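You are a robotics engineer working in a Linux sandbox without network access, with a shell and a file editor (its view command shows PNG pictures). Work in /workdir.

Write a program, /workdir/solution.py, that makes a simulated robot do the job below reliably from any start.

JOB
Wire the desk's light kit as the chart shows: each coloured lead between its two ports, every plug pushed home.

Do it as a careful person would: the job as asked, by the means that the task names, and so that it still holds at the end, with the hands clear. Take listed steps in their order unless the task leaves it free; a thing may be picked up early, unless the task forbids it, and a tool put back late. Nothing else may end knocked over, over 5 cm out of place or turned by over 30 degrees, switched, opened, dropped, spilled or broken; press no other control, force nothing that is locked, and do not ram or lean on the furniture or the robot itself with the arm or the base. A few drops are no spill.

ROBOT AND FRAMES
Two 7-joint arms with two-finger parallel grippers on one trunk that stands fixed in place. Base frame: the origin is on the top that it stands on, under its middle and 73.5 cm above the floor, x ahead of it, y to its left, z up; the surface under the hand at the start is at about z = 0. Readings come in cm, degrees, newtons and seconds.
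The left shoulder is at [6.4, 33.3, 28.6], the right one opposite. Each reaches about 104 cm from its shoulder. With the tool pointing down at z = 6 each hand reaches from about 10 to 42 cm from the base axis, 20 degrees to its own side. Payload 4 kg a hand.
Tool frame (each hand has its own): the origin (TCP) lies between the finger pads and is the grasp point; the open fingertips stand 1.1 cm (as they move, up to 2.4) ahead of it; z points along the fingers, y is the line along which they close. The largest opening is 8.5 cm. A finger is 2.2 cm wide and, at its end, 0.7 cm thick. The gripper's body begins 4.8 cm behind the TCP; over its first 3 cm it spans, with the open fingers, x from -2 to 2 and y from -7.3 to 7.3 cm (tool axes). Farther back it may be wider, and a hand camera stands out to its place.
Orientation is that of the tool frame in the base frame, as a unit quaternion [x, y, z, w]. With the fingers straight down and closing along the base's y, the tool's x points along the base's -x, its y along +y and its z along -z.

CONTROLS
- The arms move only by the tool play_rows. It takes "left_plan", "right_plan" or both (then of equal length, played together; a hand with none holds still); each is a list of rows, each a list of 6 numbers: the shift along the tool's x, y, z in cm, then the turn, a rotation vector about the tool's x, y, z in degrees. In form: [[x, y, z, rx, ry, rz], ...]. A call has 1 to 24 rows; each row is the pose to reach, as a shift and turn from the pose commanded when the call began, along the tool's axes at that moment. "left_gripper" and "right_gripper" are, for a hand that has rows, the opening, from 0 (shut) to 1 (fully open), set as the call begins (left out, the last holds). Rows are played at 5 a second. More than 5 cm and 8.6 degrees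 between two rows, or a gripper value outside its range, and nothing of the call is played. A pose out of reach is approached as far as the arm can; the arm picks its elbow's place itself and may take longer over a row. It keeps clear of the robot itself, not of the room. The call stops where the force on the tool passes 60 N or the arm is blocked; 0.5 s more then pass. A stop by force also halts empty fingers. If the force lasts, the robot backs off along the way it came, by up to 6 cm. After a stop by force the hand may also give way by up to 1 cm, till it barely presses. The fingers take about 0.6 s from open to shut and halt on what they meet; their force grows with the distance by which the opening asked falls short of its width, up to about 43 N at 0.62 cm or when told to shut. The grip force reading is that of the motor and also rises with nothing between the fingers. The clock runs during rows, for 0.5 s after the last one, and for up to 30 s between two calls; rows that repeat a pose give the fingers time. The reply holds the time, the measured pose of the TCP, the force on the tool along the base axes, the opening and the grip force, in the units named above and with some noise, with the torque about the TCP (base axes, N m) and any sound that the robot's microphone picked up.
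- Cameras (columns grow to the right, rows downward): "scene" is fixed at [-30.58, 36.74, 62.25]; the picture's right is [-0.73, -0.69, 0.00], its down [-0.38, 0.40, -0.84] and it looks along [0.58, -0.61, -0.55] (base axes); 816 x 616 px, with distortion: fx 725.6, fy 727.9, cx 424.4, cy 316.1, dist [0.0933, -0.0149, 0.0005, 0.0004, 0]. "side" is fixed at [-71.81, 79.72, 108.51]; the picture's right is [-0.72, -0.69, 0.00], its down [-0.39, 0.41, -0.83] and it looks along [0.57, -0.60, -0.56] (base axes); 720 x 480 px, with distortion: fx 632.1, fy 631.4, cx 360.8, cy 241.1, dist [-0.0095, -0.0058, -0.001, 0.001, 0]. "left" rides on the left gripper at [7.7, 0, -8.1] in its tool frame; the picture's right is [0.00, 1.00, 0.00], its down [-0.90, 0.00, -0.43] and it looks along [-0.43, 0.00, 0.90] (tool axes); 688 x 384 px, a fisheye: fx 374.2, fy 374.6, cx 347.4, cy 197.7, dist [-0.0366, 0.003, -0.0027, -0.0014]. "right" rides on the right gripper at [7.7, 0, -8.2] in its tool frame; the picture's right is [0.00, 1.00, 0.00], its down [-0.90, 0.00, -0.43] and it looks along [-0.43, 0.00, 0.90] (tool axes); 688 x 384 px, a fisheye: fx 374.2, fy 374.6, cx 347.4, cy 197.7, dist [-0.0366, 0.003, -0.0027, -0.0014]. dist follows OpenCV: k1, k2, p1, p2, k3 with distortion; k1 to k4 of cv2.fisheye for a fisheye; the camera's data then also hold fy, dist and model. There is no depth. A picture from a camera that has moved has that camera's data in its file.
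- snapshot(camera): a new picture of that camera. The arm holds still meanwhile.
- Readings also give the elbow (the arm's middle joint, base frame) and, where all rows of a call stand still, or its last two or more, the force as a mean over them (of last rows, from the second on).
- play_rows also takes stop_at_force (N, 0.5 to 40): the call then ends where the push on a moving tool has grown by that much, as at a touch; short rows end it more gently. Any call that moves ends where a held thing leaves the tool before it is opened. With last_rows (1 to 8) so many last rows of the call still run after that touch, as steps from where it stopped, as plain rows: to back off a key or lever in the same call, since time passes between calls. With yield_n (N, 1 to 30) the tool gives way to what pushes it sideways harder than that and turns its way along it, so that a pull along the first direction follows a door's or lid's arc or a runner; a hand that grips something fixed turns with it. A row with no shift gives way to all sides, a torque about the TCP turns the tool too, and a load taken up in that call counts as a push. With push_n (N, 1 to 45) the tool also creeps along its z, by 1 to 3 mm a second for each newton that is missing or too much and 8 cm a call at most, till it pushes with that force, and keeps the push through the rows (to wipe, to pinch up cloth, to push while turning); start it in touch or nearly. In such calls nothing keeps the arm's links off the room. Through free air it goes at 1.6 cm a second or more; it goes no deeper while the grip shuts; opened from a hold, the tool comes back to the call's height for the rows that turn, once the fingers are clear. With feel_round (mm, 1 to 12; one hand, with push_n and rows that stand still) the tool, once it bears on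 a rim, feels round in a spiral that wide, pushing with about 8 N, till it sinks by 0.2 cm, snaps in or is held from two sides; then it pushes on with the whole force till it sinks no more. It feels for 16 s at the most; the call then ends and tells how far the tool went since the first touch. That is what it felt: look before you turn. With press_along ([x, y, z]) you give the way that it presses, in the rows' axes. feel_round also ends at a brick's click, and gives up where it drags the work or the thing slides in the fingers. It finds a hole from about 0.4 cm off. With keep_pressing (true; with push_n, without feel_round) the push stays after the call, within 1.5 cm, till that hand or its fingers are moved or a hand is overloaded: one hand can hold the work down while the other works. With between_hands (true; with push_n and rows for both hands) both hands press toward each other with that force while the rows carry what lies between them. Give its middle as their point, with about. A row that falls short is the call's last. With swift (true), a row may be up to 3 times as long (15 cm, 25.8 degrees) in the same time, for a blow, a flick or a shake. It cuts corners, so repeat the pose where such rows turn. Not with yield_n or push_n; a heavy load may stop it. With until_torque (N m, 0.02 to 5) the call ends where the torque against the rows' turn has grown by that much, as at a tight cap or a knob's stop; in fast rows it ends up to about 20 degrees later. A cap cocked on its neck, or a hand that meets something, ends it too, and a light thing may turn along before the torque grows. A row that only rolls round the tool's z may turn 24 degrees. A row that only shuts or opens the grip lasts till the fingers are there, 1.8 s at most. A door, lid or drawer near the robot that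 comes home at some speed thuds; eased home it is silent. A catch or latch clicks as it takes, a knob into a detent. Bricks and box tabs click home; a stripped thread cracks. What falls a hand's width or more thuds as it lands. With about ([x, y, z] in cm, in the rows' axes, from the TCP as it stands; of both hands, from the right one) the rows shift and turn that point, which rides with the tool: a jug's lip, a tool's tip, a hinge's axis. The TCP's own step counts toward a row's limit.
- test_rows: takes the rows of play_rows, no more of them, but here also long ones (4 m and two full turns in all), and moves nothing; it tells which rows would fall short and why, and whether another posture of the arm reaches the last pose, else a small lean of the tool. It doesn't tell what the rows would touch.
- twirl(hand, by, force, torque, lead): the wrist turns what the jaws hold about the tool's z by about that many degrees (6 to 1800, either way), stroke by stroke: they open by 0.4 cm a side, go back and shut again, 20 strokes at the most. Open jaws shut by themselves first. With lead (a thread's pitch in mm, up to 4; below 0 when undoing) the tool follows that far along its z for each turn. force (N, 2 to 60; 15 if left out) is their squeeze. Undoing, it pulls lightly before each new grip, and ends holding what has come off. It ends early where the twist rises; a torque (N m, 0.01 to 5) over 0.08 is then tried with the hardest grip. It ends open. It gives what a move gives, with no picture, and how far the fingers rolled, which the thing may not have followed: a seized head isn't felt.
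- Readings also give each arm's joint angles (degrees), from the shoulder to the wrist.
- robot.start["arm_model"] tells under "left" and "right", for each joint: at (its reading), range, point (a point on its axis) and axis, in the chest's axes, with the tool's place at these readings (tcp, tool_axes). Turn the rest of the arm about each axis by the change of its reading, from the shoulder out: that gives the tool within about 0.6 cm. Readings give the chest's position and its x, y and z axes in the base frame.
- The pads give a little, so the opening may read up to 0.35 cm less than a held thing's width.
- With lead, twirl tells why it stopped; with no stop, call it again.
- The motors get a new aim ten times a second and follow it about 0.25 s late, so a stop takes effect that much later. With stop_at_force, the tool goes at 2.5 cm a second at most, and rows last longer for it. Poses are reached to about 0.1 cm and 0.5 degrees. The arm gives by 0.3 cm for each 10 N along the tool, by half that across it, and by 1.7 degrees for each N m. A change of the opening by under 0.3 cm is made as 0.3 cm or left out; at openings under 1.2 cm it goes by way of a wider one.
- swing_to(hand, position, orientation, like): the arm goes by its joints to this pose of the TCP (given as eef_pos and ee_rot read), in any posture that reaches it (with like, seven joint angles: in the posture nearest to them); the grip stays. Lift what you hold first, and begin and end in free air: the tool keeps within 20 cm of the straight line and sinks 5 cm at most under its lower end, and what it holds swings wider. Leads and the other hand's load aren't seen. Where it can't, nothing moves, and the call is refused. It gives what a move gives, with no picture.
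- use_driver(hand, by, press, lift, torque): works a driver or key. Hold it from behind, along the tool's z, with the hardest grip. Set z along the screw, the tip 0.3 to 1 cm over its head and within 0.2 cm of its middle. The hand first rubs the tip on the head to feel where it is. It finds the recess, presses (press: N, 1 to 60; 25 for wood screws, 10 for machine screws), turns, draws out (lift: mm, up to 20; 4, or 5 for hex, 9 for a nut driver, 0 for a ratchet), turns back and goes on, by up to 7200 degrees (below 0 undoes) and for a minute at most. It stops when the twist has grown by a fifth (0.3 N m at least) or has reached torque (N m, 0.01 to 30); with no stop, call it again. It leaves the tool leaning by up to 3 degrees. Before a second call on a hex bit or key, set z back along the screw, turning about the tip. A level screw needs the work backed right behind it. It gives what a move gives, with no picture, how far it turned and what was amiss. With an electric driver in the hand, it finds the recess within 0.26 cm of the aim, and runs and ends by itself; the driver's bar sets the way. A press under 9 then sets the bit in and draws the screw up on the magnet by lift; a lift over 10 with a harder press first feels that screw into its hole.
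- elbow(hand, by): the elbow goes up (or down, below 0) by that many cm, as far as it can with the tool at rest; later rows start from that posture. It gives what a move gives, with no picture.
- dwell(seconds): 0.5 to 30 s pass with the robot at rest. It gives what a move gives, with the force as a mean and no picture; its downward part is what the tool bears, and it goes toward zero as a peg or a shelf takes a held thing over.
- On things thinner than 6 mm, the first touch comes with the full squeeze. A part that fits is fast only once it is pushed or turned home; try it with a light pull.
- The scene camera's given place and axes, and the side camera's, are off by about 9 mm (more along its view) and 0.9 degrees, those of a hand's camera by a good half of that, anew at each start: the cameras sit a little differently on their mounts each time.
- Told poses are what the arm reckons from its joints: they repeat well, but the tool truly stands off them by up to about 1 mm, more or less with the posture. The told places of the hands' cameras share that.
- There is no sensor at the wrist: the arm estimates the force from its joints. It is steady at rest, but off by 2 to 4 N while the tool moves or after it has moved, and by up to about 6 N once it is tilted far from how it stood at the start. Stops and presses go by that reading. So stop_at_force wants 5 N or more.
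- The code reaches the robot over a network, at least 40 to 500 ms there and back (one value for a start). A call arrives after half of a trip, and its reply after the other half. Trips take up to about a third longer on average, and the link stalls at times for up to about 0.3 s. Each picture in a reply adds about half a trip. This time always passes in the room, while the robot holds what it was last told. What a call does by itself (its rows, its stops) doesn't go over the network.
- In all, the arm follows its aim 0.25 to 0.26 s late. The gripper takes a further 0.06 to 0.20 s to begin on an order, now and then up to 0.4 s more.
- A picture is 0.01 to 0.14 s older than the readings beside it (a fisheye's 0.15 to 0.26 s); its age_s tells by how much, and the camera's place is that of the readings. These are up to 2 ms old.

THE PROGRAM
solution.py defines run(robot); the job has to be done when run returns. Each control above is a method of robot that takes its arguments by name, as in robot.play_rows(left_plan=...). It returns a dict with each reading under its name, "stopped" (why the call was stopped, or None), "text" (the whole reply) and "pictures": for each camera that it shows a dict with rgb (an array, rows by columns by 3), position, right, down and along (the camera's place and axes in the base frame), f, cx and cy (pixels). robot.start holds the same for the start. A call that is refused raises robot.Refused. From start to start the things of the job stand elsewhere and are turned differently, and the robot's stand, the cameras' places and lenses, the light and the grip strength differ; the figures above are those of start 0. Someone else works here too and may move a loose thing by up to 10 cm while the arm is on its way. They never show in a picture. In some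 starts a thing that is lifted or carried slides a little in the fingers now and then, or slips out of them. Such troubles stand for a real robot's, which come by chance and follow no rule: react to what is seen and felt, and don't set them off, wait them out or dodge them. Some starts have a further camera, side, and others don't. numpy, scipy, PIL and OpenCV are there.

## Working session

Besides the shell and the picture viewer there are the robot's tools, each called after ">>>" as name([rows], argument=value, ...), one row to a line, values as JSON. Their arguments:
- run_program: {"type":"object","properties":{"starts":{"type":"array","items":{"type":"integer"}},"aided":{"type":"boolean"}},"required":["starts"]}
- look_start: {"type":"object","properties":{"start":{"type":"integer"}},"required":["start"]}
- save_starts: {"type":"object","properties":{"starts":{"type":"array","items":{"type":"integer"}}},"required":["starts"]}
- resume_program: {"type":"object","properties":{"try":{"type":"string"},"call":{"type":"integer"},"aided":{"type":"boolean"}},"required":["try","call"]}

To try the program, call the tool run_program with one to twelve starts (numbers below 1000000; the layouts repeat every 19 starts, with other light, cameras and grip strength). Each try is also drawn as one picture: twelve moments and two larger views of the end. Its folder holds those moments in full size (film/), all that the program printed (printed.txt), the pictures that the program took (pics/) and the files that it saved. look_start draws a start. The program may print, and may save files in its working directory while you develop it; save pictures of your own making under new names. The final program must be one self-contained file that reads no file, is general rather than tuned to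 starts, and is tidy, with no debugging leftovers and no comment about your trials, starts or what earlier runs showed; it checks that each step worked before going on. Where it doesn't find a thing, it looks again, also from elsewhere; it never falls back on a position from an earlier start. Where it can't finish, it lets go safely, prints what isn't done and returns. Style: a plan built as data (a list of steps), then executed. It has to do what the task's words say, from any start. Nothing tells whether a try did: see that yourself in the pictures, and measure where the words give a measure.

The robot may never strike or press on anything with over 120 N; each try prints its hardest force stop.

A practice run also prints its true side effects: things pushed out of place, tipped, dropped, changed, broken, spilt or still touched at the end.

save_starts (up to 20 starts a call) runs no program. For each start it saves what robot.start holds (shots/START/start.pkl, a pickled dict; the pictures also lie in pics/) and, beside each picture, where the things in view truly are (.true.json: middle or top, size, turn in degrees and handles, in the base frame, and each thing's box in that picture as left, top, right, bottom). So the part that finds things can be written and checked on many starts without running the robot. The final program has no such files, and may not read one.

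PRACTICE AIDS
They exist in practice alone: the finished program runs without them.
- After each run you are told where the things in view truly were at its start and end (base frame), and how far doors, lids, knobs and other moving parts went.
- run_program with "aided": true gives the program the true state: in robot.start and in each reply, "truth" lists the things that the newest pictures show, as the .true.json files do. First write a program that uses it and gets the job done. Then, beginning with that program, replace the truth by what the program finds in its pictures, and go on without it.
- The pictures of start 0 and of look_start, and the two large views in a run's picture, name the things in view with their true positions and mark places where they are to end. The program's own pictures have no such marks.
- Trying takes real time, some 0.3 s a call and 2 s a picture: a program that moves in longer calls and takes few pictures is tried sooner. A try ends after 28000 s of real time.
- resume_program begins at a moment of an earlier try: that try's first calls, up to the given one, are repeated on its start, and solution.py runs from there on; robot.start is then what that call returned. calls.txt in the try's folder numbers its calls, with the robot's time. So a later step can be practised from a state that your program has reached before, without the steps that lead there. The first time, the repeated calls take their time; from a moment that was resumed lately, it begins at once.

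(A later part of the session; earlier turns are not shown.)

>>> run_program(starts=[103,104,105,106,107,108,109,110,111,112,113])

```text
start 103: the program ran to its end; ended at 877 s after 402 calls; force stops 0; side effects: none; picture: runs/010_start103/film.png
truly, at the start (base frame, cm): black lead middle [27.5, -8.2, 0.3]; black plug middle [30.1, 4.0, 0.6], turned -17.0 degrees; black plug middle [30.4, -20.4, 0.6], turned -162.0 degrees; red lead middle [11.8, -13.7, 0.3]; red plug middle [16.7, -2.2, 0.7], turned -27.0 degrees; red plug middle [12.4, -26.2, 0.7], turned -173.0 degrees; yellow lead middle [14.6, -31.5, 0.3]; yellow plug middle [19.5, -20.1, 0.7], turned -28.0 degrees; yellow plug middle [15.0, -44.0, 0.7], turned -173.0 degrees; blue lead middle [24.9, -40.6, 0.3]; blue plug middle [26.5, -28.3, 0.7], turned -12.0 degrees; blue plug middle [28.7, -52.5, 0.7], turned -158.0 degrees; amber bulb middle [41.5, -66.3, 4.7], turned -90.0 degrees; white bulb middle [33.5, -66.3, 4.7], turned -90.0 degrees; amber bulb middle [25.5, -66.3, 4.7], turned -90.0 degrees; bulb holder middle [29.5, -66.3, 1.3], turned -90.0 degrees
truly, at the end (base frame, cm): black lead middle [25.0, -5.7, 2.7]; black plug middle [31.0, 1.0, 3.7], turned -90.0 degrees; black plug middle [31.0, -7.8, 3.7], turned -90.0 degrees; red lead middle [24.8, -15.4, 3.0]; red plug middle [31.0, -13.8, 3.7], turned -90.0 degrees; red plug middle [31.0, -21.5, 3.7], turned -91.0 degrees; yellow lead middle [24.1, -31.5, 3.1]; yellow plug middle [31.0, -26.0, 3.7], turned -90.0 degrees; yellow plug middle [31.0, -37.0, 3.7], turned -90.0 degrees; blue lead middle [24.4, -36.8, 2.8]; blue plug middle [31.0, -30.5, 3.7], turned -90.0 degrees; blue plug middle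 [31.0, -43.1, 3.7], turned -90.0 degrees; amber bulb middle [25.5, -66.3, 4.7], turned -90.0 degrees; white bulb middle [33.5, -66.3, 4.7], turned -90.0 degrees; white bulb middle [17.5, -66.3, 4.7], turned -90.0 degrees; amber bulb middle [41.5, -66.3, 4.7], turned -90.0 degrees
approach: the arm can't follow the way
approach: the arm can't follow the way
approach: the arm can't follow the way
pinch: the fingers came down on something
approach: the arm can't follow the way
All four leads are wired as the chart shows, with every plug home.

start 104: the program ran to its end; ended at 627 s after 253 calls; force stops 0; side effects: none; picture: runs/010_start104/film.png
truly, at the start (base frame, cm): black lead middle [26.5, 5.6, 0.3]; black plug middle [28.5, 17.9, 0.6], turned -14.0 degrees; black plug middle [30.0, -6.4, 0.6], turned -159.0 degrees; red lead middle [12.4, -1.4, 0.3]; red plug middle [13.6, 11.0, 0.7], turned -10.0 degrees; red plug middle [16.5, -13.2, 0.7], turned -157.0 degrees; yellow lead middle [12.5, -16.1, 0.4]; yellow plug middle [14.8, -3.9, 0.7], turned -16.0 degrees; yellow plug middle [15.9, -28.1, 0.7], turned -160.0 degrees; blue lead middle [26.0, -25.0, 0.3]; blue plug middle [29.4, -13.0, 0.7], turned -20.0 degrees; blue plug middle [28.1, -37.3, 0.7], turned -166.0 degrees; amber bulb middle [41.5, -51.3, 4.7], turned -90.0 degrees; white bulb middle [33.5, -51.3, 4.7], turned -90.0 degrees; end cap middle [42.5, -57.8, 1.4], turned -90.0 degrees; amber bulb middle [25.5, -51.3, 4.7], turned -90.0 degrees
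truly, at the end (base frame, cm): black lead middle [23.9, 11.6, 2.9]; black plug middle [31.0, 16.0, 3.7], turned -90.0 degrees; black plug middle [31.0, 7.2, 3.7], turned -90.0 degrees; red lead middle [23.9, -2.6, 2.9]; red plug middle [31.0, 1.2, 3.7], turned -90.0 degrees; red plug middle [31.0, -6.5, 3.7], turned -90.0 degrees; yellow lead middle [24.1, -16.5, 3.0]; yellow plug middle [31.0, -11.0, 3.7], turned -90.0 degrees; yellow plug middle [31.0, -22.0, 3.7], turned -90.0 degrees; blue lead middle [24.4, -21.8, 2.8]; blue plug middle [31.0, -15.5, 3.7], turned -90.0 degrees; blue plug middle [31.0, -28.1, 3.6], turned -90.0 degrees; amber bulb middle [25.5, -51.3, 4.7], turned -90.0 degrees; white bulb middle [33.5, -51.3, 4.7], turned -90.0 degrees; white bulb middle [17.5, -51.3, 4.7], turned -90.0 degrees; amber bulb middle [41.5, -51.3, 4.7], turned -90.0 degrees
All four leads are wired as the chart shows, with every plug home.

start 105: the program ran to its end; ended at 515 s after 234 calls; force stops 0; side effects: none; picture: runs/010_start105/film.png
truly, at the start (base frame, cm): black lead middle [12.2, 0.8, 0.3]; black plug middle [13.8, 13.2, 0.6], turned -10.0 degrees; black plug middle [15.9, -11.1, 0.7], turned -158.0 degrees; red lead middle [18.4, 6.2, 0.3]; red plug middle [18.1, 18.7, 0.7], turned -3.0 degrees; red plug middle [24.0, -4.9, 0.7], turned -149.0 degrees; yellow lead middle [14.2, -15.3, 0.3]; yellow plug middle [17.9, -3.4, 0.7], turned -22.0 degrees; yellow plug middle [15.9, -27.7, 0.7], turned -168.0 degrees; blue lead middle [22.8, -26.0, 0.3]; blue plug middle [26.1, -13.9, 0.7], turned -20.0 degrees; blue plug middle [24.9, -38.3, 0.7], turned -166.0 degrees; amber bulb middle [41.5, -51.3, 4.7], turned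 -90.0 degrees; white bulb middle [33.5, -51.3, 4.7], turned -90.0 degrees; amber bulb middle [25.5, -51.3, 4.7], turned -90.0 degrees; end cap middle [42.5, -57.8, 1.4], turned -90.0 degrees
truly, at the end (base frame, cm): black lead middle [23.9, 11.6, 3.0]; black plug middle [31.0, 16.0, 3.7], turned -90.0 degrees; black plug middle [31.0, 7.2, 3.7], turned -90.0 degrees; red lead middle [23.9, -2.6, 2.9]; red plug middle [31.0, 1.2, 3.7], turned -90.0 degrees; red plug middle [31.0, -6.5, 3.7], turned -90.0 degrees; yellow lead middle [24.1, -16.5, 3.0]; yellow plug middle [31.0, -11.0, 3.7], turned -90.0 degrees; yellow plug middle [31.0, -22.0, 3.7], turned -90.0 degrees; blue lead middle [24.4, -21.9, 2.9]; blue plug middle [31.0, -15.5, 3.7], turned -90.0 degrees; blue plug middle [31.0, -28.1, 3.7], turned -90.0 degrees; amber bulb middle [25.5, -51.3, 4.7], turned -90.0 degrees; white bulb middle [33.5, -51.3, 4.7], turned -90.0 degrees; white bulb middle [17.5, -51.3, 4.7], turned -90.0 degrees; amber bulb middle [41.5, -51.3, 4.7], turned -90.0 degrees
All four leads are wired as the chart shows, with every plug home.

start 106: the program ran to its end; ended at 629 s after 279 calls; force stops 0; side effects: none; picture: runs/010_start106/film.png
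truly, at the start (base frame, cm): black lead middle [26.9, -3.0, 0.3]; black plug middle [30.6, 8.9, 0.6], turned -21.0 degrees; black plug middle [28.8, -15.3, 0.6], turned -167.0 degrees; red lead middle [17.5, -3.7, 0.3]; red plug middle [19.8, 8.6, 0.7], turned -15.0 degrees; red plug middle [20.7, -15.8, 0.7], turned -161.0 degrees; yellow lead middle [17.2, -35.7, 0.3]; yellow plug middle [21.8, -24.2, 0.7], turned -24.0 degrees; yellow plug middle [17.9, -48.1, 0.7], turned -171.0 degrees; blue lead middle [18.1, -29.3, 0.5]; blue plug middle [13.9, -17.5, 0.7], turned 14.0 degrees; blue plug middle [26.9, -38.3, 0.7], turned -133.0 degrees; white bulb middle [33.5, -61.3, 4.7], turned -90.0 degrees; amber bulb middle [41.5, -61.3, 4.7], turned -90.0 degrees; amber bulb middle [25.5, -61.3, 4.7], turned -90.0 degrees; bulb holder middle [29.5, -61.3, 1.3], turned -90.0 degrees
truly, at the end (base frame, cm): black lead middle [24.9, -0.1, 2.1]; black plug middle [31.0, 6.0, 3.7], turned -90.0 degrees; black plug middle [31.0, -2.8, 3.7], turned -90.0 degrees; red lead middle [25.4, -10.0, 2.8]; red plug middle [31.0, -8.8, 3.7], turned -91.0 degrees; red plug middle [31.0, -16.5, 3.7], turned -90.0 degrees; yellow lead middle [24.1, -26.4, 3.1]; yellow plug middle [31.0, -21.0, 3.7], turned -90.0 degrees; yellow plug middle [31.0, -32.0, 3.7], turned -90.0 degrees; blue lead middle [24.4, -31.9, 2.9]; blue plug middle [31.0, -25.5, 3.7], turned -90.0 degrees; blue plug middle [31.0, -38.1, 3.7], turned -90.0 degrees; amber bulb middle [25.5, -61.3, 4.7], turned -90.0 degrees; white bulb middle [33.5, -61.3, 4.7], turned -90.0 degrees; white bulb middle [17.5, -61.3, 4.7], turned -90.0 degrees; amber bulb middle [41.5, -61.3, 4.7], turned -90.0 degrees
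approach: the arm can't follow the way
approach: the arm can't follow the way
All four leads are wired as the chart shows, with every plug home.

start 107: the program ran to its end; ended at 651 s after 238 calls; force stops 0; side effects: none; picture: runs/010_start107/film.png
truly, at the start (base frame, cm): black lead middle [25.0, -13.2, 0.3]; black plug middle [27.8, -1.0, 0.6], turned -17.0 degrees; black plug middle [27.8, -25.4, 0.6], turned -163.0 degrees; red lead middle [18.5, -10.5, 0.3]; red plug middle [23.4, 1.0, 0.7], turned -27.0 degrees; red plug middle [19.1, -23.0, 0.7], turned -173.0 degrees; yellow lead middle [17.6, -45.0, 0.3]; yellow plug middle [19.6, -32.7, 0.7], turned -14.0 degrees; yellow plug middle [21.0, -57.0, 0.7], turned -160.0 degrees; blue lead middle [24.6, -46.1, 0.3]; blue plug middle [29.5, -34.6, 0.7], turned -27.0 degrees; blue plug middle [25.2, -58.5, 0.7], turned -173.0 degrees; castor socket middle [37.6, 9.4, 2.0], turned -90.0 degrees; castor socket middle [33.0, 5.0, 2.0], turned -90.0 degrees; castor socket middle [33.0, 9.4, 2.0], turned -90.0 degrees; socket holder middle [33.0, 7.2, 1.0], turned -90.0 degrees
truly, at the end (base frame, cm): black lead middle [25.1, -10.9, 2.9]; black plug middle [31.0, -4.0, 3.7], turned -90.0 degrees; black plug middle [31.0, -12.8, 3.7], turned -90.0 degrees; red lead middle [24.7, -20.4, 3.1]; red plug middle [31.0, -18.8, 3.7], turned -91.0 degrees; red plug middle [31.0, -26.5, 3.7], turned -90.0 degrees; yellow lead middle [24.1, -36.5, 3.0]; yellow plug middle [31.0, -31.0, 3.7], turned -89.0 degrees; yellow plug middle [31.0, -42.0, 3.7], turned -90.0 degrees; blue lead middle [24.4, -41.9, 2.9]; blue plug middle [31.0, -35.5, 3.7], turned -90.0 degrees; blue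 plug middle [31.0, -48.1, 3.7], turned -90.0 degrees; amber bulb middle [25.5, -71.3, 4.7], turned -90.0 degrees; castor holder middle [29.8, 56.7, 1.7], turned -90.0 degrees; white bulb middle [33.5, -71.3, 4.7], turned -90.0 degrees; white bulb middle [17.5, -71.3, 4.7], turned -90.0 degrees
All four leads are wired as the chart shows, with every plug home.

start 108: the program ran to its end; ended at 460 s after 210 calls; force stops 0; side effects: none; picture: runs/010_start108/film.png
truly, at the start (base frame, cm): black lead middle [15.0, -2.2, 1.0]; black plug middle [17.3, 10.0, 0.6], turned -15.0 degrees; black plug middle [18.0, -14.3, 0.6], turned -161.0 degrees; red lead middle [18.3, 5.2, 0.3]; red plug middle [20.4, 17.7, 0.7], turned -15.0 degrees; red plug middle [21.2, -6.7, 0.7], turned -161.0 degrees; yellow lead middle [14.8, -17.8, 0.3]; yellow plug middle [14.9, -5.3, 0.7], turned -5.0 degrees; yellow plug middle [20.1, -29.2, 0.7], turned -151.0 degrees; blue lead middle [25.4, -22.5, 0.3]; blue plug middle [30.1, -10.9, 0.7], turned -27.0 degrees; blue plug middle [26.2, -35.0, 0.7], turned -172.0 degrees; white bulb middle [33.5, -51.3, 4.7], turned -90.0 degrees; amber bulb middle [25.5, -51.3, 4.7], turned -90.0 degrees; amber bulb middle [41.5, -51.3, 4.7], turned -90.0 degrees; white bulb middle [17.5, -51.3, 4.7], turned -90.0 degrees
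truly, at the end (base frame, cm): black lead middle [23.9, 11.7, 3.7]; black plug middle [31.0, 16.0, 3.7], turned -90.0 degrees; black plug middle [31.0, 7.2, 3.7], turned -90.0 degrees; red lead middle [24.0, -3.5, 2.8]; red plug middle [31.0, 1.2, 3.7], turned -90.0 degrees; red plug middle [31.0, -6.5, 3.6], turned -90.0 degrees; yellow lead middle [24.1, -16.5, 3.0]; yellow plug middle [31.0, -11.0, 3.7], turned -90.0 degrees; yellow plug middle [31.0, -22.0, 3.7], turned -90.0 degrees; blue lead middle [24.4, -21.9, 2.9]; blue plug middle [31.0, -15.5, 3.7], turned -90.0 degrees; blue plug middle [31.0, -28.1, 3.7], turned -90.0 degrees; amber bulb middle [25.5, -51.3, 4.7], turned -90.0 degrees; white bulb middle [33.5, -51.3, 4.7], turned -90.0 degrees; white bulb middle [17.5, -51.3, 4.7], turned -90.0 degrees; amber bulb middle [41.5, -51.3, 4.7], turned -90.0 degrees
All four leads are wired as the chart shows, with every plug home.

start 109: the program ran to its end; ended at 504 s after 235 calls; force stops 0; side effects: none; picture: runs/010_start109/film.png
truly, at the start (base frame, cm): black lead middle [26.9, 1.7, 0.3]; black plug middle [29.7, 13.8, 0.6], turned -17.0 degrees; black plug middle [29.6, -10.5, 0.6], turned -163.0 degrees; red lead middle [10.8, -6.0, 0.3]; red plug middle [16.2, 5.3, 0.7], turned -30.0 degrees; red plug middle [10.8, -18.5, 0.7], turned -176.0 degrees; yellow lead middle [13.5, -20.5, 0.3]; yellow plug middle [15.4, -8.2, 0.7], turned -13.0 degrees; yellow plug middle [17.1, -32.5, 0.7], turned -159.0 degrees; blue lead middle [25.0, -29.0, 0.3]; blue plug middle [29.5, -17.3, 0.7], turned -26.0 degrees; blue plug middle [25.9, -41.4, 0.7], turned -171.0 degrees; amber bulb middle [41.5, -56.3, 4.7],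 turned -90.0 degrees; white bulb middle [33.5, -56.3, 4.7], turned -90.0 degrees; amber bulb middle [25.5, -56.3, 4.7], turned -90.0 degrees; bulb holder middle [29.5, -56.3, 1.3], turned -90.0 degrees
truly, at the end (base frame, cm): black lead middle [23.9, 6.6, 3.0]; black plug middle [31.0, 11.0, 3.7], turned -90.0 degrees; black plug middle [31.0, 2.2, 3.7], turned -90.0 degrees; red lead middle [23.9, -7.6, 3.0]; red plug middle [31.0, -3.8, 3.7], turned -90.0 degrees; red plug middle [31.0, -11.5, 3.7], turned -90.0 degrees; yellow lead middle [24.1, -21.5, 3.1]; yellow plug middle [31.0, -16.0, 3.7], turned -90.0 degrees; yellow plug middle [31.0, -27.0, 3.7], turned -90.0 degrees; blue lead middle [24.4, -26.9, 2.9]; blue plug middle [31.0, -20.5, 3.7], turned -90.0 degrees; blue plug middle [31.0, -33.1, 3.7], turned -90.0 degrees; amber bulb middle [25.5, -56.3, 4.7], turned -90.0 degrees; white bulb middle [33.5, -56.3, 4.7], turned -90.0 degrees; white bulb middle [17.5, -56.3, 4.7], turned -90.0 degrees; amber bulb middle [41.5, -56.3, 4.7], turned -90.0 degrees
All four leads are wired as the chart shows, with every plug home.

start 110: the program ran to its end; ended at 1017 s after 436 calls; force stops 0; side effects: none; picture: runs/010_start110/film.png
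truly, at the start (base frame, cm): black lead middle [21.9, -3.8, 0.3]; black plug middle [25.0, 8.3, 0.6], turned -19.0 degrees; black plug middle [24.3, -16.0, 0.6], turned -164.0 degrees; red lead middle [8.2, -7.5, 0.3]; red plug middle [7.9, 5.0, 0.7], turned -3.0 degrees; red plug middle [13.9, -18.7, 0.7], turned -149.0 degrees; yellow lead middle [16.1, -35.8, 0.3]; yellow plug middle [18.9, -23.6, 0.7], turned -17.0 degrees; yellow plug middle [18.9, -48.0, 0.7], turned -163.0 degrees; blue lead middle [22.5, -36.9, 0.3]; blue plug middle [24.8, -24.6, 0.7], turned -15.0 degrees; blue plug middle [25.7, -49.0, 0.7], turned -161.0 degrees; amber bulb middle [36.5, -61.3, 4.7], turned -90.0 degrees; white bulb middle [28.5, -61.3, 4.7], turned -90.0 degrees; end cap middle [37.5, -67.8, 1.4], turned -90.0 degrees; amber bulb middle [20.5, -61.3, 4.7], turned -90.0 degrees
truly, at the end (base frame, cm): black lead middle [18.9, 1.6, 3.0]; black plug middle [26.0, 6.0, 3.7], turned -90.0 degrees; black plug middle [26.0, -2.8, 3.7], turned -90.0 degrees; red lead middle [18.9, -12.7, 2.9]; red plug middle [26.0, -8.8, 3.7], turned -90.0 degrees; red plug middle [26.0, -16.5, 3.7], turned -90.0 degrees; yellow lead middle [19.1, -26.5, 3.2]; yellow plug middle [26.0, -21.0, 3.7], turned -90.0 degrees; yellow plug middle [26.0, -32.0, 3.7], turned -90.0 degrees; blue lead middle [19.4, -31.8, 2.8]; blue plug middle [26.0, -25.5, 3.7], turned -90.0 degrees; blue plug middle [26.0, -38.1, 3.7], turned -89.0 degrees; white bulb middle [28.5, -61.3, 4.7], turned -90.0 degrees; amber bulb middle [20.5, -61.3, 4.7], turned -90.0 degrees; amber bulb middle [36.5, -61.3, 4.7], turned -90.0 degrees; white bulb middle [12.5, -61.3, 4.7], turned -90.0 degrees
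push_home: the plug is not seen in the fingers
push_home: the plug is not seen in the fingers
push_home: the plug is not seen in the fingers
push_home: the plug is not seen in the fingers
push_home: the plug is not seen in the fingers
push_home: the plug is not seen in the fingers
push_home: the plug is not seen in the fingers
All four leads are wired as the chart shows, with every plug home.

start 111: the program ran to its end; ended at 545 s after 238 calls; force stops 0; side effects: none; picture: runs/010_start111/film.png
truly, at the start (base frame, cm): black lead middle [14.4, 2.3, 0.3]; black plug middle [15.3, 14.7, 0.6], turned -9.0 degrees; black plug middle [18.9, -9.4, 0.6], turned -156.0 degrees; red lead middle [10.7, -3.3, 0.5]; red plug middle [18.2, 6.6, 0.7], turned -43.0 degrees; red plug middle [8.4, -15.5, 0.7], turned 173.0 degrees; yellow lead middle [13.2, -22.4, 0.3]; yellow plug middle [12.9, -9.9, 0.7], turned -3.0 degrees; yellow plug middle [18.7, -33.6, 0.7], turned -149.0 degrees; blue lead middle [24.7, -25.3, 0.3]; blue plug middle [25.5, -12.8, 0.7], turned -8.0 degrees; blue plug middle [29.4, -36.9, 0.7], turned -154.0 degrees; amber bulb middle [41.5, -51.3, 4.7], turned -90.0 degrees; white bulb middle [33.5, -51.3, 4.7], turned -90.0 degrees; end cap middle [42.5, -57.8, 1.4], turned -90.0 degrees; amber bulb middle [25.5, -51.3, 4.7], turned -90.0 degrees
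truly, at the end (base frame, cm): black lead middle [23.9, 11.7, 3.0]; black plug middle [31.0, 16.0, 3.7], turned -90.0 degrees; black plug middle [31.0, 7.2, 3.7], turned -90.0 degrees; red lead middle [25.3, -2.4, 2.9]; red plug middle [31.0, 1.3, 3.7], turned -91.0 degrees; red plug middle [31.0, -6.5, 3.7], turned -90.0 degrees; yellow lead middle [24.1, -16.5, 3.0]; yellow plug middle [31.0, -11.0, 3.7], turned -90.0 degrees; yellow plug middle [31.0, -22.0, 3.7], turned -90.0 degrees; blue lead middle [24.4, -21.8, 2.8]; blue plug middle [31.0, -15.5, 3.7], turned -90.0 degrees; blue plug middle [31.0, -28.1, 3.7], turned -90.0 degrees; amber bulb middle [25.5, -51.3, 4.7], turned -90.0 degrees; white bulb middle [33.5, -51.3, 4.7], turned -90.0 degrees; white bulb middle [17.5, -51.3, 4.7], turned -90.0 degrees; amber bulb middle [41.5, -51.3, 4.7], turned -90.0 degrees
All four leads are wired as the chart shows, with every plug home.

start 112: the program ran to its end; ended at 513 s after 233 calls; force stops 0; side effects: none; picture: runs/010_start112/film.png
truly, at the start (base frame, cm): black lead middle [26.3, 5.9, 0.3]; black plug middle [29.4, 18.0, 0.6], turned -16.0 degrees; black plug middle [29.0, -6.1, 0.6], turned -158.0 degrees; red lead middle [23.6, 10.8, 0.5]; red plug middle [22.0, 23.1, 0.7], turned 3.0 degrees; red plug middle [30.6, 0.4, 0.7], turned -142.0 degrees; yellow lead middle [13.1, -16.3, 0.3]; yellow plug middle [17.3, -4.5, 0.7], turned -24.0 degrees; yellow plug middle [14.4, -28.7, 0.7], turned -170.0 degrees; blue lead middle [23.4, -26.8, 0.3]; blue plug middle [26.4, -14.7, 0.7], turned -18.0 degrees; blue plug middle [25.9, -39.1, 0.7], turned -164.0 degrees; amber bulb middle [41.5, -51.3, 4.7], turned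 -90.0 degrees; white bulb middle [33.5, -51.3, 4.7], turned -90.0 degrees; amber bulb middle [25.5, -51.3, 4.7], turned -90.0 degrees; end cap middle [42.5, -57.8, 1.4], turned -90.0 degrees
truly, at the end (base frame, cm): black lead middle [23.9, 11.6, 3.0]; black plug middle [31.0, 16.0, 3.7], turned -90.0 degrees; black plug middle [31.0, 7.2, 3.7], turned -90.0 degrees; red lead middle [24.0, -3.0, 3.0]; red plug middle [31.0, 1.2, 3.7], turned -90.0 degrees; red plug middle [31.0, -6.5, 3.7], turned -90.0 degrees; yellow lead middle [24.1, -16.5, 3.1]; yellow plug middle [31.0, -11.0, 3.7], turned -90.0 degrees; yellow plug middle [31.0, -22.0, 3.7], turned -90.0 degrees; blue lead middle [24.4, -21.9, 2.9]; blue plug middle [31.0, -15.5, 3.7], turned -90.0 degrees; blue plug middle [31.0, -28.1, 3.7], turned -90.0 degrees; amber bulb middle [25.5, -51.3, 4.7], turned -90.0 degrees; white bulb middle [33.5, -51.3, 4.7], turned -90.0 degrees; white bulb middle [17.5, -51.3, 4.7], turned -90.0 degrees; amber bulb middle [41.5, -51.3, 4.7], turned -90.0 degrees
All four leads are wired as the chart shows, with every plug home.

start 113: the program ran to its end; ended at 800 s after 382 calls; force stops 0; side effects: none; picture: runs/010_start113/film.png
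truly, at the start (base frame, cm): black lead middle [26.5, -3.4, 0.3]; black plug middle [28.5, 8.9, 0.6], turned -14.0 degrees; black plug middle [30.1, -15.4, 0.6], turned -159.0 degrees; red lead middle [15.7, -3.6, 0.3]; red plug middle [21.4, 7.5, 0.7], turned -32.0 degrees; red plug middle [15.3, -16.1, 0.7], turned -177.0 degrees; yellow lead middle [17.3, -32.0, 0.3]; yellow plug middle [22.2, -20.5, 0.7], turned -28.0 degrees; yellow plug middle [17.8, -44.5, 0.7], turned -173.0 degrees; blue lead middle [24.6, -35.0, 0.3]; blue plug middle [28.5, -23.2, 0.7], turned -23.0 degrees; blue plug middle [26.1, -47.4, 0.7], turned -169.0 degrees; amber bulb middle [41.5, -61.3, 4.7], turned -90.0 degrees; white bulb middle [33.5, -61.3, 4.7], turned -90.0 degrees; amber bulb middle [25.5, -61.3, 4.7], turned -90.0 degrees; end cap middle [42.5, -67.8, 1.4], turned -90.0 degrees
truly, at the end (base frame, cm): black lead middle [26.5, -3.4, 0.3]; black plug middle [28.5, 8.9, 0.6], turned -14.0 degrees; black plug middle [30.1, -15.4, 0.6], turned -159.0 degrees; red lead middle [19.6, -9.4, 1.5]; red plug middle [31.0, -8.8, 3.7], turned -90.0 degrees; red plug middle [12.9, -18.1, 0.7], turned 161.0 degrees; yellow lead middle [31.9, -15.8, 6.5]; yellow plug middle [31.0, -21.0, 3.7], turned -90.0 degrees; yellow plug middle [33.9, -7.3, 7.5], turned 11.0 degrees; blue lead middle [24.4, -31.8, 2.8]; blue plug middle [31.0, -25.5, 3.7], turned -90.0 degrees; blue plug middle [31.0, -38.1, 3.6], turned -90.0 degrees; castor socket middle [33.0, 15.0, 2.0], turned -90.0 degrees; castor socket middle [28.4, 15.0, 2.0], turned -90.0 degrees; socket holder middle [33.0, 17.2, 1.0], turned -90.0 degrees; amber bulb middle [25.5, -61.3, 4.7], turned -90.0 degrees
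approach: the arm can't follow the way
approach: the arm can't follow the way
push_home: the plug did not go in
push_home: the plug did not go in
survey: the arm did not get over the desk
survey: the arm did not get over the desk
survey: the arm did not get over the desk
survey: the arm did not get over the desk
survey: the arm did not get over the desk
survey: the arm did not get over the desk
survey: the arm did not get over the desk
survey: the arm did not get over the desk
survey: the arm did not get over the desk
survey: the arm did not get over the desk
survey: the arm did not get over the desk
survey: the arm did not get over the desk
survey: the arm did not get over the desk
survey: the arm did not get over the desk
survey: the arm did not get over the desk
survey: the arm did not get over the desk
survey: the arm did not get over the desk
survey: the arm did not get over the desk
survey: the arm did not get over the desk
survey: the arm did not get over the desk
survey: the arm did not get over the desk
survey: the arm did not get over the desk
survey: the arm did not get over the desk
survey: the arm did not get over the desk
survey: the arm did not get over the desk
survey: the arm did not get over the desk
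Not done: the black plug is not home in PAD.
Not done: the black plug is not home in POWER USB.
Not done: the red plug is not home in DIMMER IN.
Not done: the yellow plug is not home in SPOT.
```

```bash
cd /workdir && python sm.py 010 | cut -c1-260
```

```text
== 010_start103
    0.2572898624950432  [ 0.26, -0.1 , 0.3 , -0.13, 0.39, 0.2 ] ,  [ 32.48, -26.04, -0.11]  [ 0.07, 0.29, 0.3 , 0.35, 0.12, -0.16] ,  [ 32.52, -26.05, -0.11] 0.05981050773002219
 blu DIMMER B l 27,-28,78 R~ o2.8 |t0.41 |p-0.05
 blu STRIP r 25,-46,-63 R~ o2.8 |t0.49 |p-0.09
 yel DIMMER A l 20,-20,63 R o2.8 |t0.54 |p-0.01
 yel SHIFT cord 19,-30>20,-31 l 16,-41,-106 F o1.7 |c -0.04
 yel SPOT l 16,-42,-104 R~ o2.8 r-10 !!approach the arm can't follow the way
 red POWER 12 V l 17,-2,64 R o2.8 |t0.47 |p-0.02
 yel SHIFT cord 19,-29>20,-30 l 16,-42,-104 F o1.7 |c 0.050
 yel SHIFT cord 19,-29>20,-30 l 16,-42,-105 F o1.7 |c 1.110
 yel SHIFT>19,-43 l 17,-42,-104 R~ o2.2 |c 0.100
 yel SPOT l 17,-42,-102 R~ o2.8 !!approach the arm can't follow the way
 yel SPOT l 17,-42,-102 F~ o2.8 r-18 !!approach the arm can't follow the way
 yel SHIFT cord 21,-28>22,-29 l 17,-42,-102 F o1.7 |c -0.04
 yel SHIFT cord 18,-39>20,-40 l 17,-42,-102 R~ o1.7 |c 0.200 !!pinch the fingers came down on something
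 yel SHIFT>19,-42 l 17,-42,-102 R~ o2.2 !!approach the arm can't follow the way
 yel SHIFT>19,-43 l 17,-42,-102 R~ o2.2
 yel SPOT l 19,-43,-97 R~ o2.8 |t0.5 |p-0.06
 bla SHIFT cord 26,-10>23,-9 l 31,-21,-72 R~ o1.7 |c 0.150
 bla POWER USB l 28,-19,-65 R~ o2.6 |t0.39 |p-0.14
 red DIMMER IN l 13,-18,-118 R~ o2.8 |t0.42 |p-0.05
 bla PAD l 26,2,53 R o3.1 |t0.52 |p0.02
== 010_start104
    0.18587004079821098  [ 0.1 , -0.67, -0.39, 0.07, -0.35, 0. ] ,  [ 32.44, -10.97, 0. ]  [-0.02, -0.27, -0.45, -0.07, -0.21, 0.46] ,  [ 32.41, -10.93, 0. ] 0.03397014614449904
 bla SHIFT cord 26,11>23,8 l 28,18,76 R~ o1.7 |c 1.110
 bla PAD r 25,16,82 R o3.1 |t0.48 |p-0.01
 bla POWER USB r 24,0,-63 R o3.1 |t0.5 |p0.01
 red POWER 12 V r 13,11,82 R o2.8 |t0.49 |p-0.09
 blu SHIFT cord 26,-32>23,-30 l 28,-37,-77 R~ o1.7 |c 0.050
 blu STRIP l 23,-36,-94 R~ o2.8 |t0.45 |p-0.06
 blu DIMMER B l 28,-13,44 R~ o2.8 |t0.44 |p-0.03
 yel SHIFT cord 14,-24>13,-18 l 16,-28,-73 F~ o1.7 |c 0.050
 yel SPOT l 14,-23,-79 R~ o2.8 |t0.44 |p-0.05
 yel DIMMER A l 20,-5,88 R~ o2.3 |t0.45 |p-0.0
 red DIMMER IN l 16,-13,-96 R o2.8 |t0.46 |p-0.03
== 010_start105
    0.2343157534486523  [ 0.52, -0.44, 0.28, -0.2 , -0.2 , -0.16] ,  [ 32.43, -10.99, -0.17]  [ 0.05, 0.16, 0.72, 0.06, -0.13, -0.33] ,  [ 32.46, -10.98, -0.17] 0.06337352207536791
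 blu STRIP l 25,-38,-77 R~ o2.8 |t0.39 |p-0.12
 blu DIMMER B l 25,-14,50 R o2.8 |t0.41 |p-0.06
 red DIMMER IN l 24,-5,-59 R o2.8 |t0.57 |p-0.0
 bla PAD r 14,14,82 R o3.1 |held x-0.26 z-0.03 p0.0 q0.98 |t0.67 |p0.08
 yel SPOT l 16,-28,-79 R~ o2.8 |t0.38 |p-0.11
 yel DIMMER A l 18,-5,94 R~ o2.3 |t0.4 |p-0.09
 red SHIFT cord 18,-0>18,-0 l 18,10,97 R o1.7 |c 1.110
 red SHIFT cord 18,-1>18,-0 l 18,10,97 R o1.7 |c 0.050
 bla POWER USB l 15,2,-102 R~ o2.6 |t0.41 |p-0.07
 red POWER 12 V l 18,10,97 R~ o2.0 |t0.41 |p0.03
== 010_start106
    0.18861257914012733  [-0.32, 0.03, -1.3 , -0.31, 0.27, 0.34] ,  [ 32.51, -21.05, -0. ]  [ 0.61, -0.07, 0.87, -0.15, -0.34, 0.88] ,  [ 32.47, -21. , -0. ] 0.027911508658187346
 blu STRIP l 27,-38,-43 R~ o2.8 r-10 |t0.68 |p-0.07
 blu DIMMER B l 15,-23,110 F~ o2.8 |t0.37 |p-0.13
 yel DIMMER A l 22,-24,66 R o2.3 |t0.49 |p-0.02
 red POWER 12 V l 20,9,76 R o2.8 |t0.45 |p-0.04
 bla SHIFT cord 25,-5>23,-3 l 29,-16,-76 R o1.7 |c 1.110
 bla POWER USB l 26,-14,-73 R~ o3.1 |t0.43 |p-0.15
 bla PAD l 29,9,43 R~ o2.6 |aim 0.05,-0.0,-0.7 q0.84 |t0.26 |p-0.21
 red DIMMER IN l 17,-15,-102 R o2.8 |t0.44 |p-0.06
 yel SHIFT>20,-39 l 17,-37,-99 R~ o2.2 !!approach the arm can't follow the way
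 yel SHIFT>20,-39 l 17,-37,-99 F~ o2.2 |c 0.150
 yel SPOT l 7,-23,-159 R~ o2.8 r-10 !!approach the arm can't follow the way
 yel SHIFT cord 10,-22>11,-18 l 7,-23,-160 F o1.7 |c 0.050
 yel SPOT l 7,-21,-167 R~ o2.8 |t0.52 |p-0.01
== 010_start107
    0.17847123943502552  [-0.03, -0.25, -1.01, -0.37, 0.21, 0.18] ,  [ 32.54, -31.02, 0.15]  [ 0.13, 0.27, -0.61, -0.06, -0.29, -0.63] ,  [ 32.55, -30.89, 0.15] 0.041246965516739745
 blu STRIP r 25,-59,-83 R o2.3 |t0.44 |p-0.07
 blu SHIFT>25,-36 l 29,-35,37 R~ o2.2
 blu DIMMER B l 25,-36,46 R o2.8 r-10 |t0.53 |p0.03
 yel SPOT r 21,-57,-70 R~ o2.8 |t0.43 |p-0.05
 yel DIMMER A l 18,-29,82 R o2.8 |t0.51 |p0.01
 red POWER 12 V l 23,1,64 R o2.8 |t0.44 |p0.01
 bla SHIFT>23,-25 l 28,-26,-72 R~ o2.5
 bla POWER USB l 24,-25,-86 R o3.1 |t0.38 |p-0.12
 red DIMMER IN l 13,-21,-123 R~ o2.8 |t0.46 |p-0.03
 bla PAD l 20,-5,74 R o3.1 |t0.47 |p-0.04
== 010_start108
    0.27288630318437274  [-0.33, 0.48, 0.66, -0.21, -0.21, 0.33] ,  [ 32.4 , -10.88, 0.03]  [ 0.11, 0.45, -0.1 , -0.08, 0.15, 0.17] ,  [ 32.47, -10.97, 0.03] 0.035671676918303113
 red POWER 12 V r 20,18,77 R o2.8 |t0.42 |p-0.04
 red DIMMER IN r 19,-10,-69 R~ o2.0 |t0.51 |p-0.05
 bla POWER USB l 18,-14,-71 R o3.1 |t0.5 |p-0.1
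 bla PAD r 16,21,93 R~ o3.1 |t0.45 |p-0.08
 blu STRIP l 26,-35,-82 R~ o2.8 |t0.47 |p-0.03
 blu DIMMER B l 27,-13,46 R~ o2.8 |t0.46 |p-0.06
 yel DIMMER A l 15,-5,85 R o2.8 |t0.48 |p0.02
 yel SPOT l 20,-27,-85 R o2.0 |t0.43 |p-0.07
== 010_start109
    0.2601030518420848  [-0.03, -0.07, 0.07, -0.06, -0.16, -0.56] ,  [ 32.48, -15.94, 0.1 ]  [-0.54, -0.63, 0.46, -0.56, 0.11, -0.1 ] ,  [ 32.55, -15.99, 0.1 ] 0.0406615081744563
 blu STRIP l 26,-41,-82 R~ o2.8 |t0.74 |p-0.06
 blu DIMMER B l 28,-19,44 R~ o2.8 |t0.47 |p-0.05
 yel DIMMER A l 15,-8,78 R o2.8 |t0.44 |p-0.04
 yel SPOT l 18,-32,-96 R~ o2.8 |t0.42 |p-0.06
 red POWER 12 V l 16,5,60 R o2.8 |t0.36 |p-0.1
 bla SHIFT cord 25,1>19,10 l 30,-10,-72 R o1.7 |c 0.050
 bla POWER USB l 20,-2,-83 R~ o3.1 |t0.3 |p-0.24
 red DIMMER IN l 12,-17,-122 R~ o2.8 |t0.43 |p-0.05
 bla SHIFT cord 26,14>21,12 l 29,16,35 R o1.7 |c 0.350
 bla PAD r 24,15,54 R o3.1 |t0.43 |p-0.09
== 010_start110
    0.19325230434243268  [-0.36, -0.18, 0.39, 0.22, 0.26, 0.51] ,  [ 27.49, -21.06, 0.16]  [ 0.11, 0.09, -2.35, 0.33, -0.08, 0.25] ,  [ 27.56, -20.97, 0.16] 0.02563501408610636
 bla SHIFT cord 21,-8>17,-6 l 24,-16,-73 R~ o1.7 |c 1.110
 bla POWER USB l 21,-15,-69 R~ o3.1 |t0.34 |p-0.15
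 bla PAD l 23,9,29 R~ o3.1 |t0.34 |p-0.07
 red DIMMER IN l 14,-19,-59 R o2.8 |t0.44 |p-0.08
 red POWER 12 V l 10,-2,113 F~ o2.8 |held x0.0 z0.0 p0.0 q0.0 !!push_home the plug is not seen in the fingers
 red POWER 12 V l 10,-2,113 F~ o2.8 |held x0.0 z0.0 p0.0 q0.0 !!push_home the plug is not seen in the fingers
 red POWER 12 V l 10,-2,114 F~ o2.8 |held x0.0 z0.0 p0.0 q0.0 !!push_home the plug is not seen in the fingers
 yel SPOT r 19,-48,-73 R~ o2.8 |t0.51 |p0.04
 blu SHIFT cord 22,-41>21,-42 l 25,-25,75 F~ o1.7 |c 0.150
 blu SHIFT cord 19,-36>16,-38 l 23,-27,67 F o1.7 |c 0.200
 blu DIMMER B l 20,-27,75 R o2.8 |t0.46 |p-0.02
 yel DIMMER A l 18,-19,59 R o2.8 |t0.45 |p-0.04
 blu STRIP l 21,-42,-60 R~ o2.8 r-10 |t0.55 |p0.36 NOCLICK |p0.35 NOCLICK |t0.81 |f-0.08
 red SHIFT cord 11,-5>8,-11 l 10,-2,114 F~ o1.7 |c 1.110
 red POWER 12 V l 7,-7,115 F~ o2.8 |held x0.0 z0.0 p0.0 q0.0 !!push_home the plug is not seen in the fingers
 red POWER 12 V l 7,-7,115 F~ o2.8 |held x0.0 z0.0 p0.0 q0.0 !!push_home the plug is not seen in the fingers
 red SHIFT cord 9,-12>8,-13 l 7,-7,115 F o1.7 |c 0.100
 red POWER 12 V l 5,-9,130 F~ o2.8 |held x0.0 z0.0 p0.0 q0.0 !!push_home the plug is not seen in the fingers
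 red POWER 12 V l 5,-9,130 F~ o2.8 |held x0.0 z0.0 p0.0 q0.0 !!push_home the plug is not seen in the fingers
 red SHIFT cord 7,-11>7,-14 l 5,-9,129 F o1.7 |c 1.110
 red POWER 12 V l 4,-11,135 F~ o2.8 |held x0.08 z0.02 p0.0 q0.62 |t0.35 |p-0.1
== 010_start111
    0.17062482259721085  [ 0.11, 0.29, 0.49, -0.32, -0.08, -0.18] ,  [ 32.39, -11.01, -0.25]  [-0.27, 0.02, -0.16, -0.19, -0.05, -0.15] ,  [ 32.45, -10.97, -0.25] 0.03307887570358156
 red POWER 12 V l 18,7,48 R o2.8 |t0.48 |p0.03
 blu DIMMER B l 25,-12,82 R o2.8 |t0.47 |p-0.06
 blu STRIP l 25,-31,-62 R~ o2.8 |t0.38 |p-0.12
 red SHIFT cord 17,-1>18,7 l 10,-10,-130 F o1.7 |c 0.200
 yel DIMMER A l 13,-9,87 R o2.8 |t0.46 |p-0.01
 yel SPOT l 18,-27,-96 R~ o2.8 |aim 0.08,-0.33,0.5 q0.99 |t0.41 |p-0.08
 red SHIFT cord 16,6>17,9 l 6,5,-179 F o1.7 |c 0.250
 red DIMMER IN r 7,9,168 R~ o2.8 |aim 0.07,-0.41,0.3 q0.99 |t0.4 |p-0.05
 bla POWER USB r 19,-9,-66 R o3.1 |t0.49 |p0.06
 bla PAD r 13,20,109 R~ o3.1 |t0.6 |p0.02
== 010_start112
    0.24320107563028534  [-0.22, -0.32, -0.06, -0.06, -0.11, 0.43] ,  [ 32.46, -10.89, 0.01]  [ 0.28, -0.02, -0.32, -0.53, 0.24, -0.38] ,  [ 32.45, -10.94, 0.01] 0.03833022901682463
 blu STRIP l 26,-39,-75 R~ o2.8 |t0.42 |p-0.09
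 blu DIMMER B l 26,-14,47 R o2.8 |t0.43 |p-0.04
 yel DIMMER A l 17,-4,66 R o2.8 |t0.43 |p-0.03
 yel SPOT l 15,-26,-108 R~ o2.8 |held x-0.01 z-0.05 p0.0 q0.84 |t0.39 |p-0.09
 red POWER 12 V r 22,23,94 R o2.8 |aim 0.04,-0.31,-0.6 q0.99 |t0.55 |p0.03
 bla SHIFT cord 24,6>20,6 r 29,-6,-67 F o1.7 |c 0.050
 bla SHIFT cord 22,-0>16,2 r 25,-6,-66 R o1.7 |c 0.150
 bla PAD r 28,15,35 R~ o3.1 |t0.51 |p-0.01
 red DIMMER IN r 14,-3,-104 R o2.8 |t0.54 |p0.04
 bla POWER USB r 13,3,-114 R o3.1 |t0.57 |p0.03
== 010_start113
    0.36657459158481837  [ 0.04, -0.28, 0.34, 0.02, 0.24, 0.01] ,  [ 32.54, -21.06, -0.08]  [-0.61, -0.65, -0.16, -0.21, 0.31, -0. ] ,  [ 32.46, -21.04, -0.08] 0.11638461050480278
 blu STRIP r 26,-48,-79 R~ o2.8 |t0.4 |p-0.13
 blu DIMMER B l 27,-24,44 R~ o2.8 |t0.51 |p0.0
 yel DIMMER A l 22,-20,63 R o2.8 |t0.57 |p0.05
 red POWER 12 V l 22,8,58 R o2.8 |t0.53 |p0.03
 yel SHIFT>20,-38 l 17,-37,-100 R~ o2.2 !!approach the arm can't follow the way
 yel SHIFT cord 19,-25>21,-26 l 17,-37,-99 F~ o1.7 |c 0.050
 yel SHIFT cord 21,-22>21,-24 l 17,-37,-97 F o1.7 |c 0.050
 yel SHIFT cord 20,-24>20,-25 l 18,-38,-101 F o1.7 |c 0.100
 yel SHIFT cord 19,-26>19,-15 l 18,-37,-101 F o1.7 |c 0.050
 yel SPOT l 7,-19,-164 R o2.8 !!approach the arm can't follow the way
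 yel SPOT l 7,-19,-164 R~ o2.8 |t0.97 |f0.35(-0.03,0.57) |p0.63(-0.01,0.28) NOCLICK |p0.55(-0.01,0.22) NOCLICK |t0.78 |f0.3(0.04,0.56) |p0.59(0.02,0.19) NOCLICK |p0.55(0.0,0.17) NOCLICK |t0.76 |f0.3(0.05,0.51) |p0.56(0.02,0.18) NOCLICK |p0.52(0.01,0.16) NOCLIC
 yel SPOT l 7,-19,-160 R~ o2.8 |t17.72 |f17.8(9.5,2.61) |t17.73 |f17.73(9.49,2.64) |held x-0.13 z0.0 p4.11 q0.97 |t17.54 |f17.98(8.8,2.59) !!push_home the plug did not go in !!survey the arm did not get over the desk !!survey the arm did not get over the desk 
```

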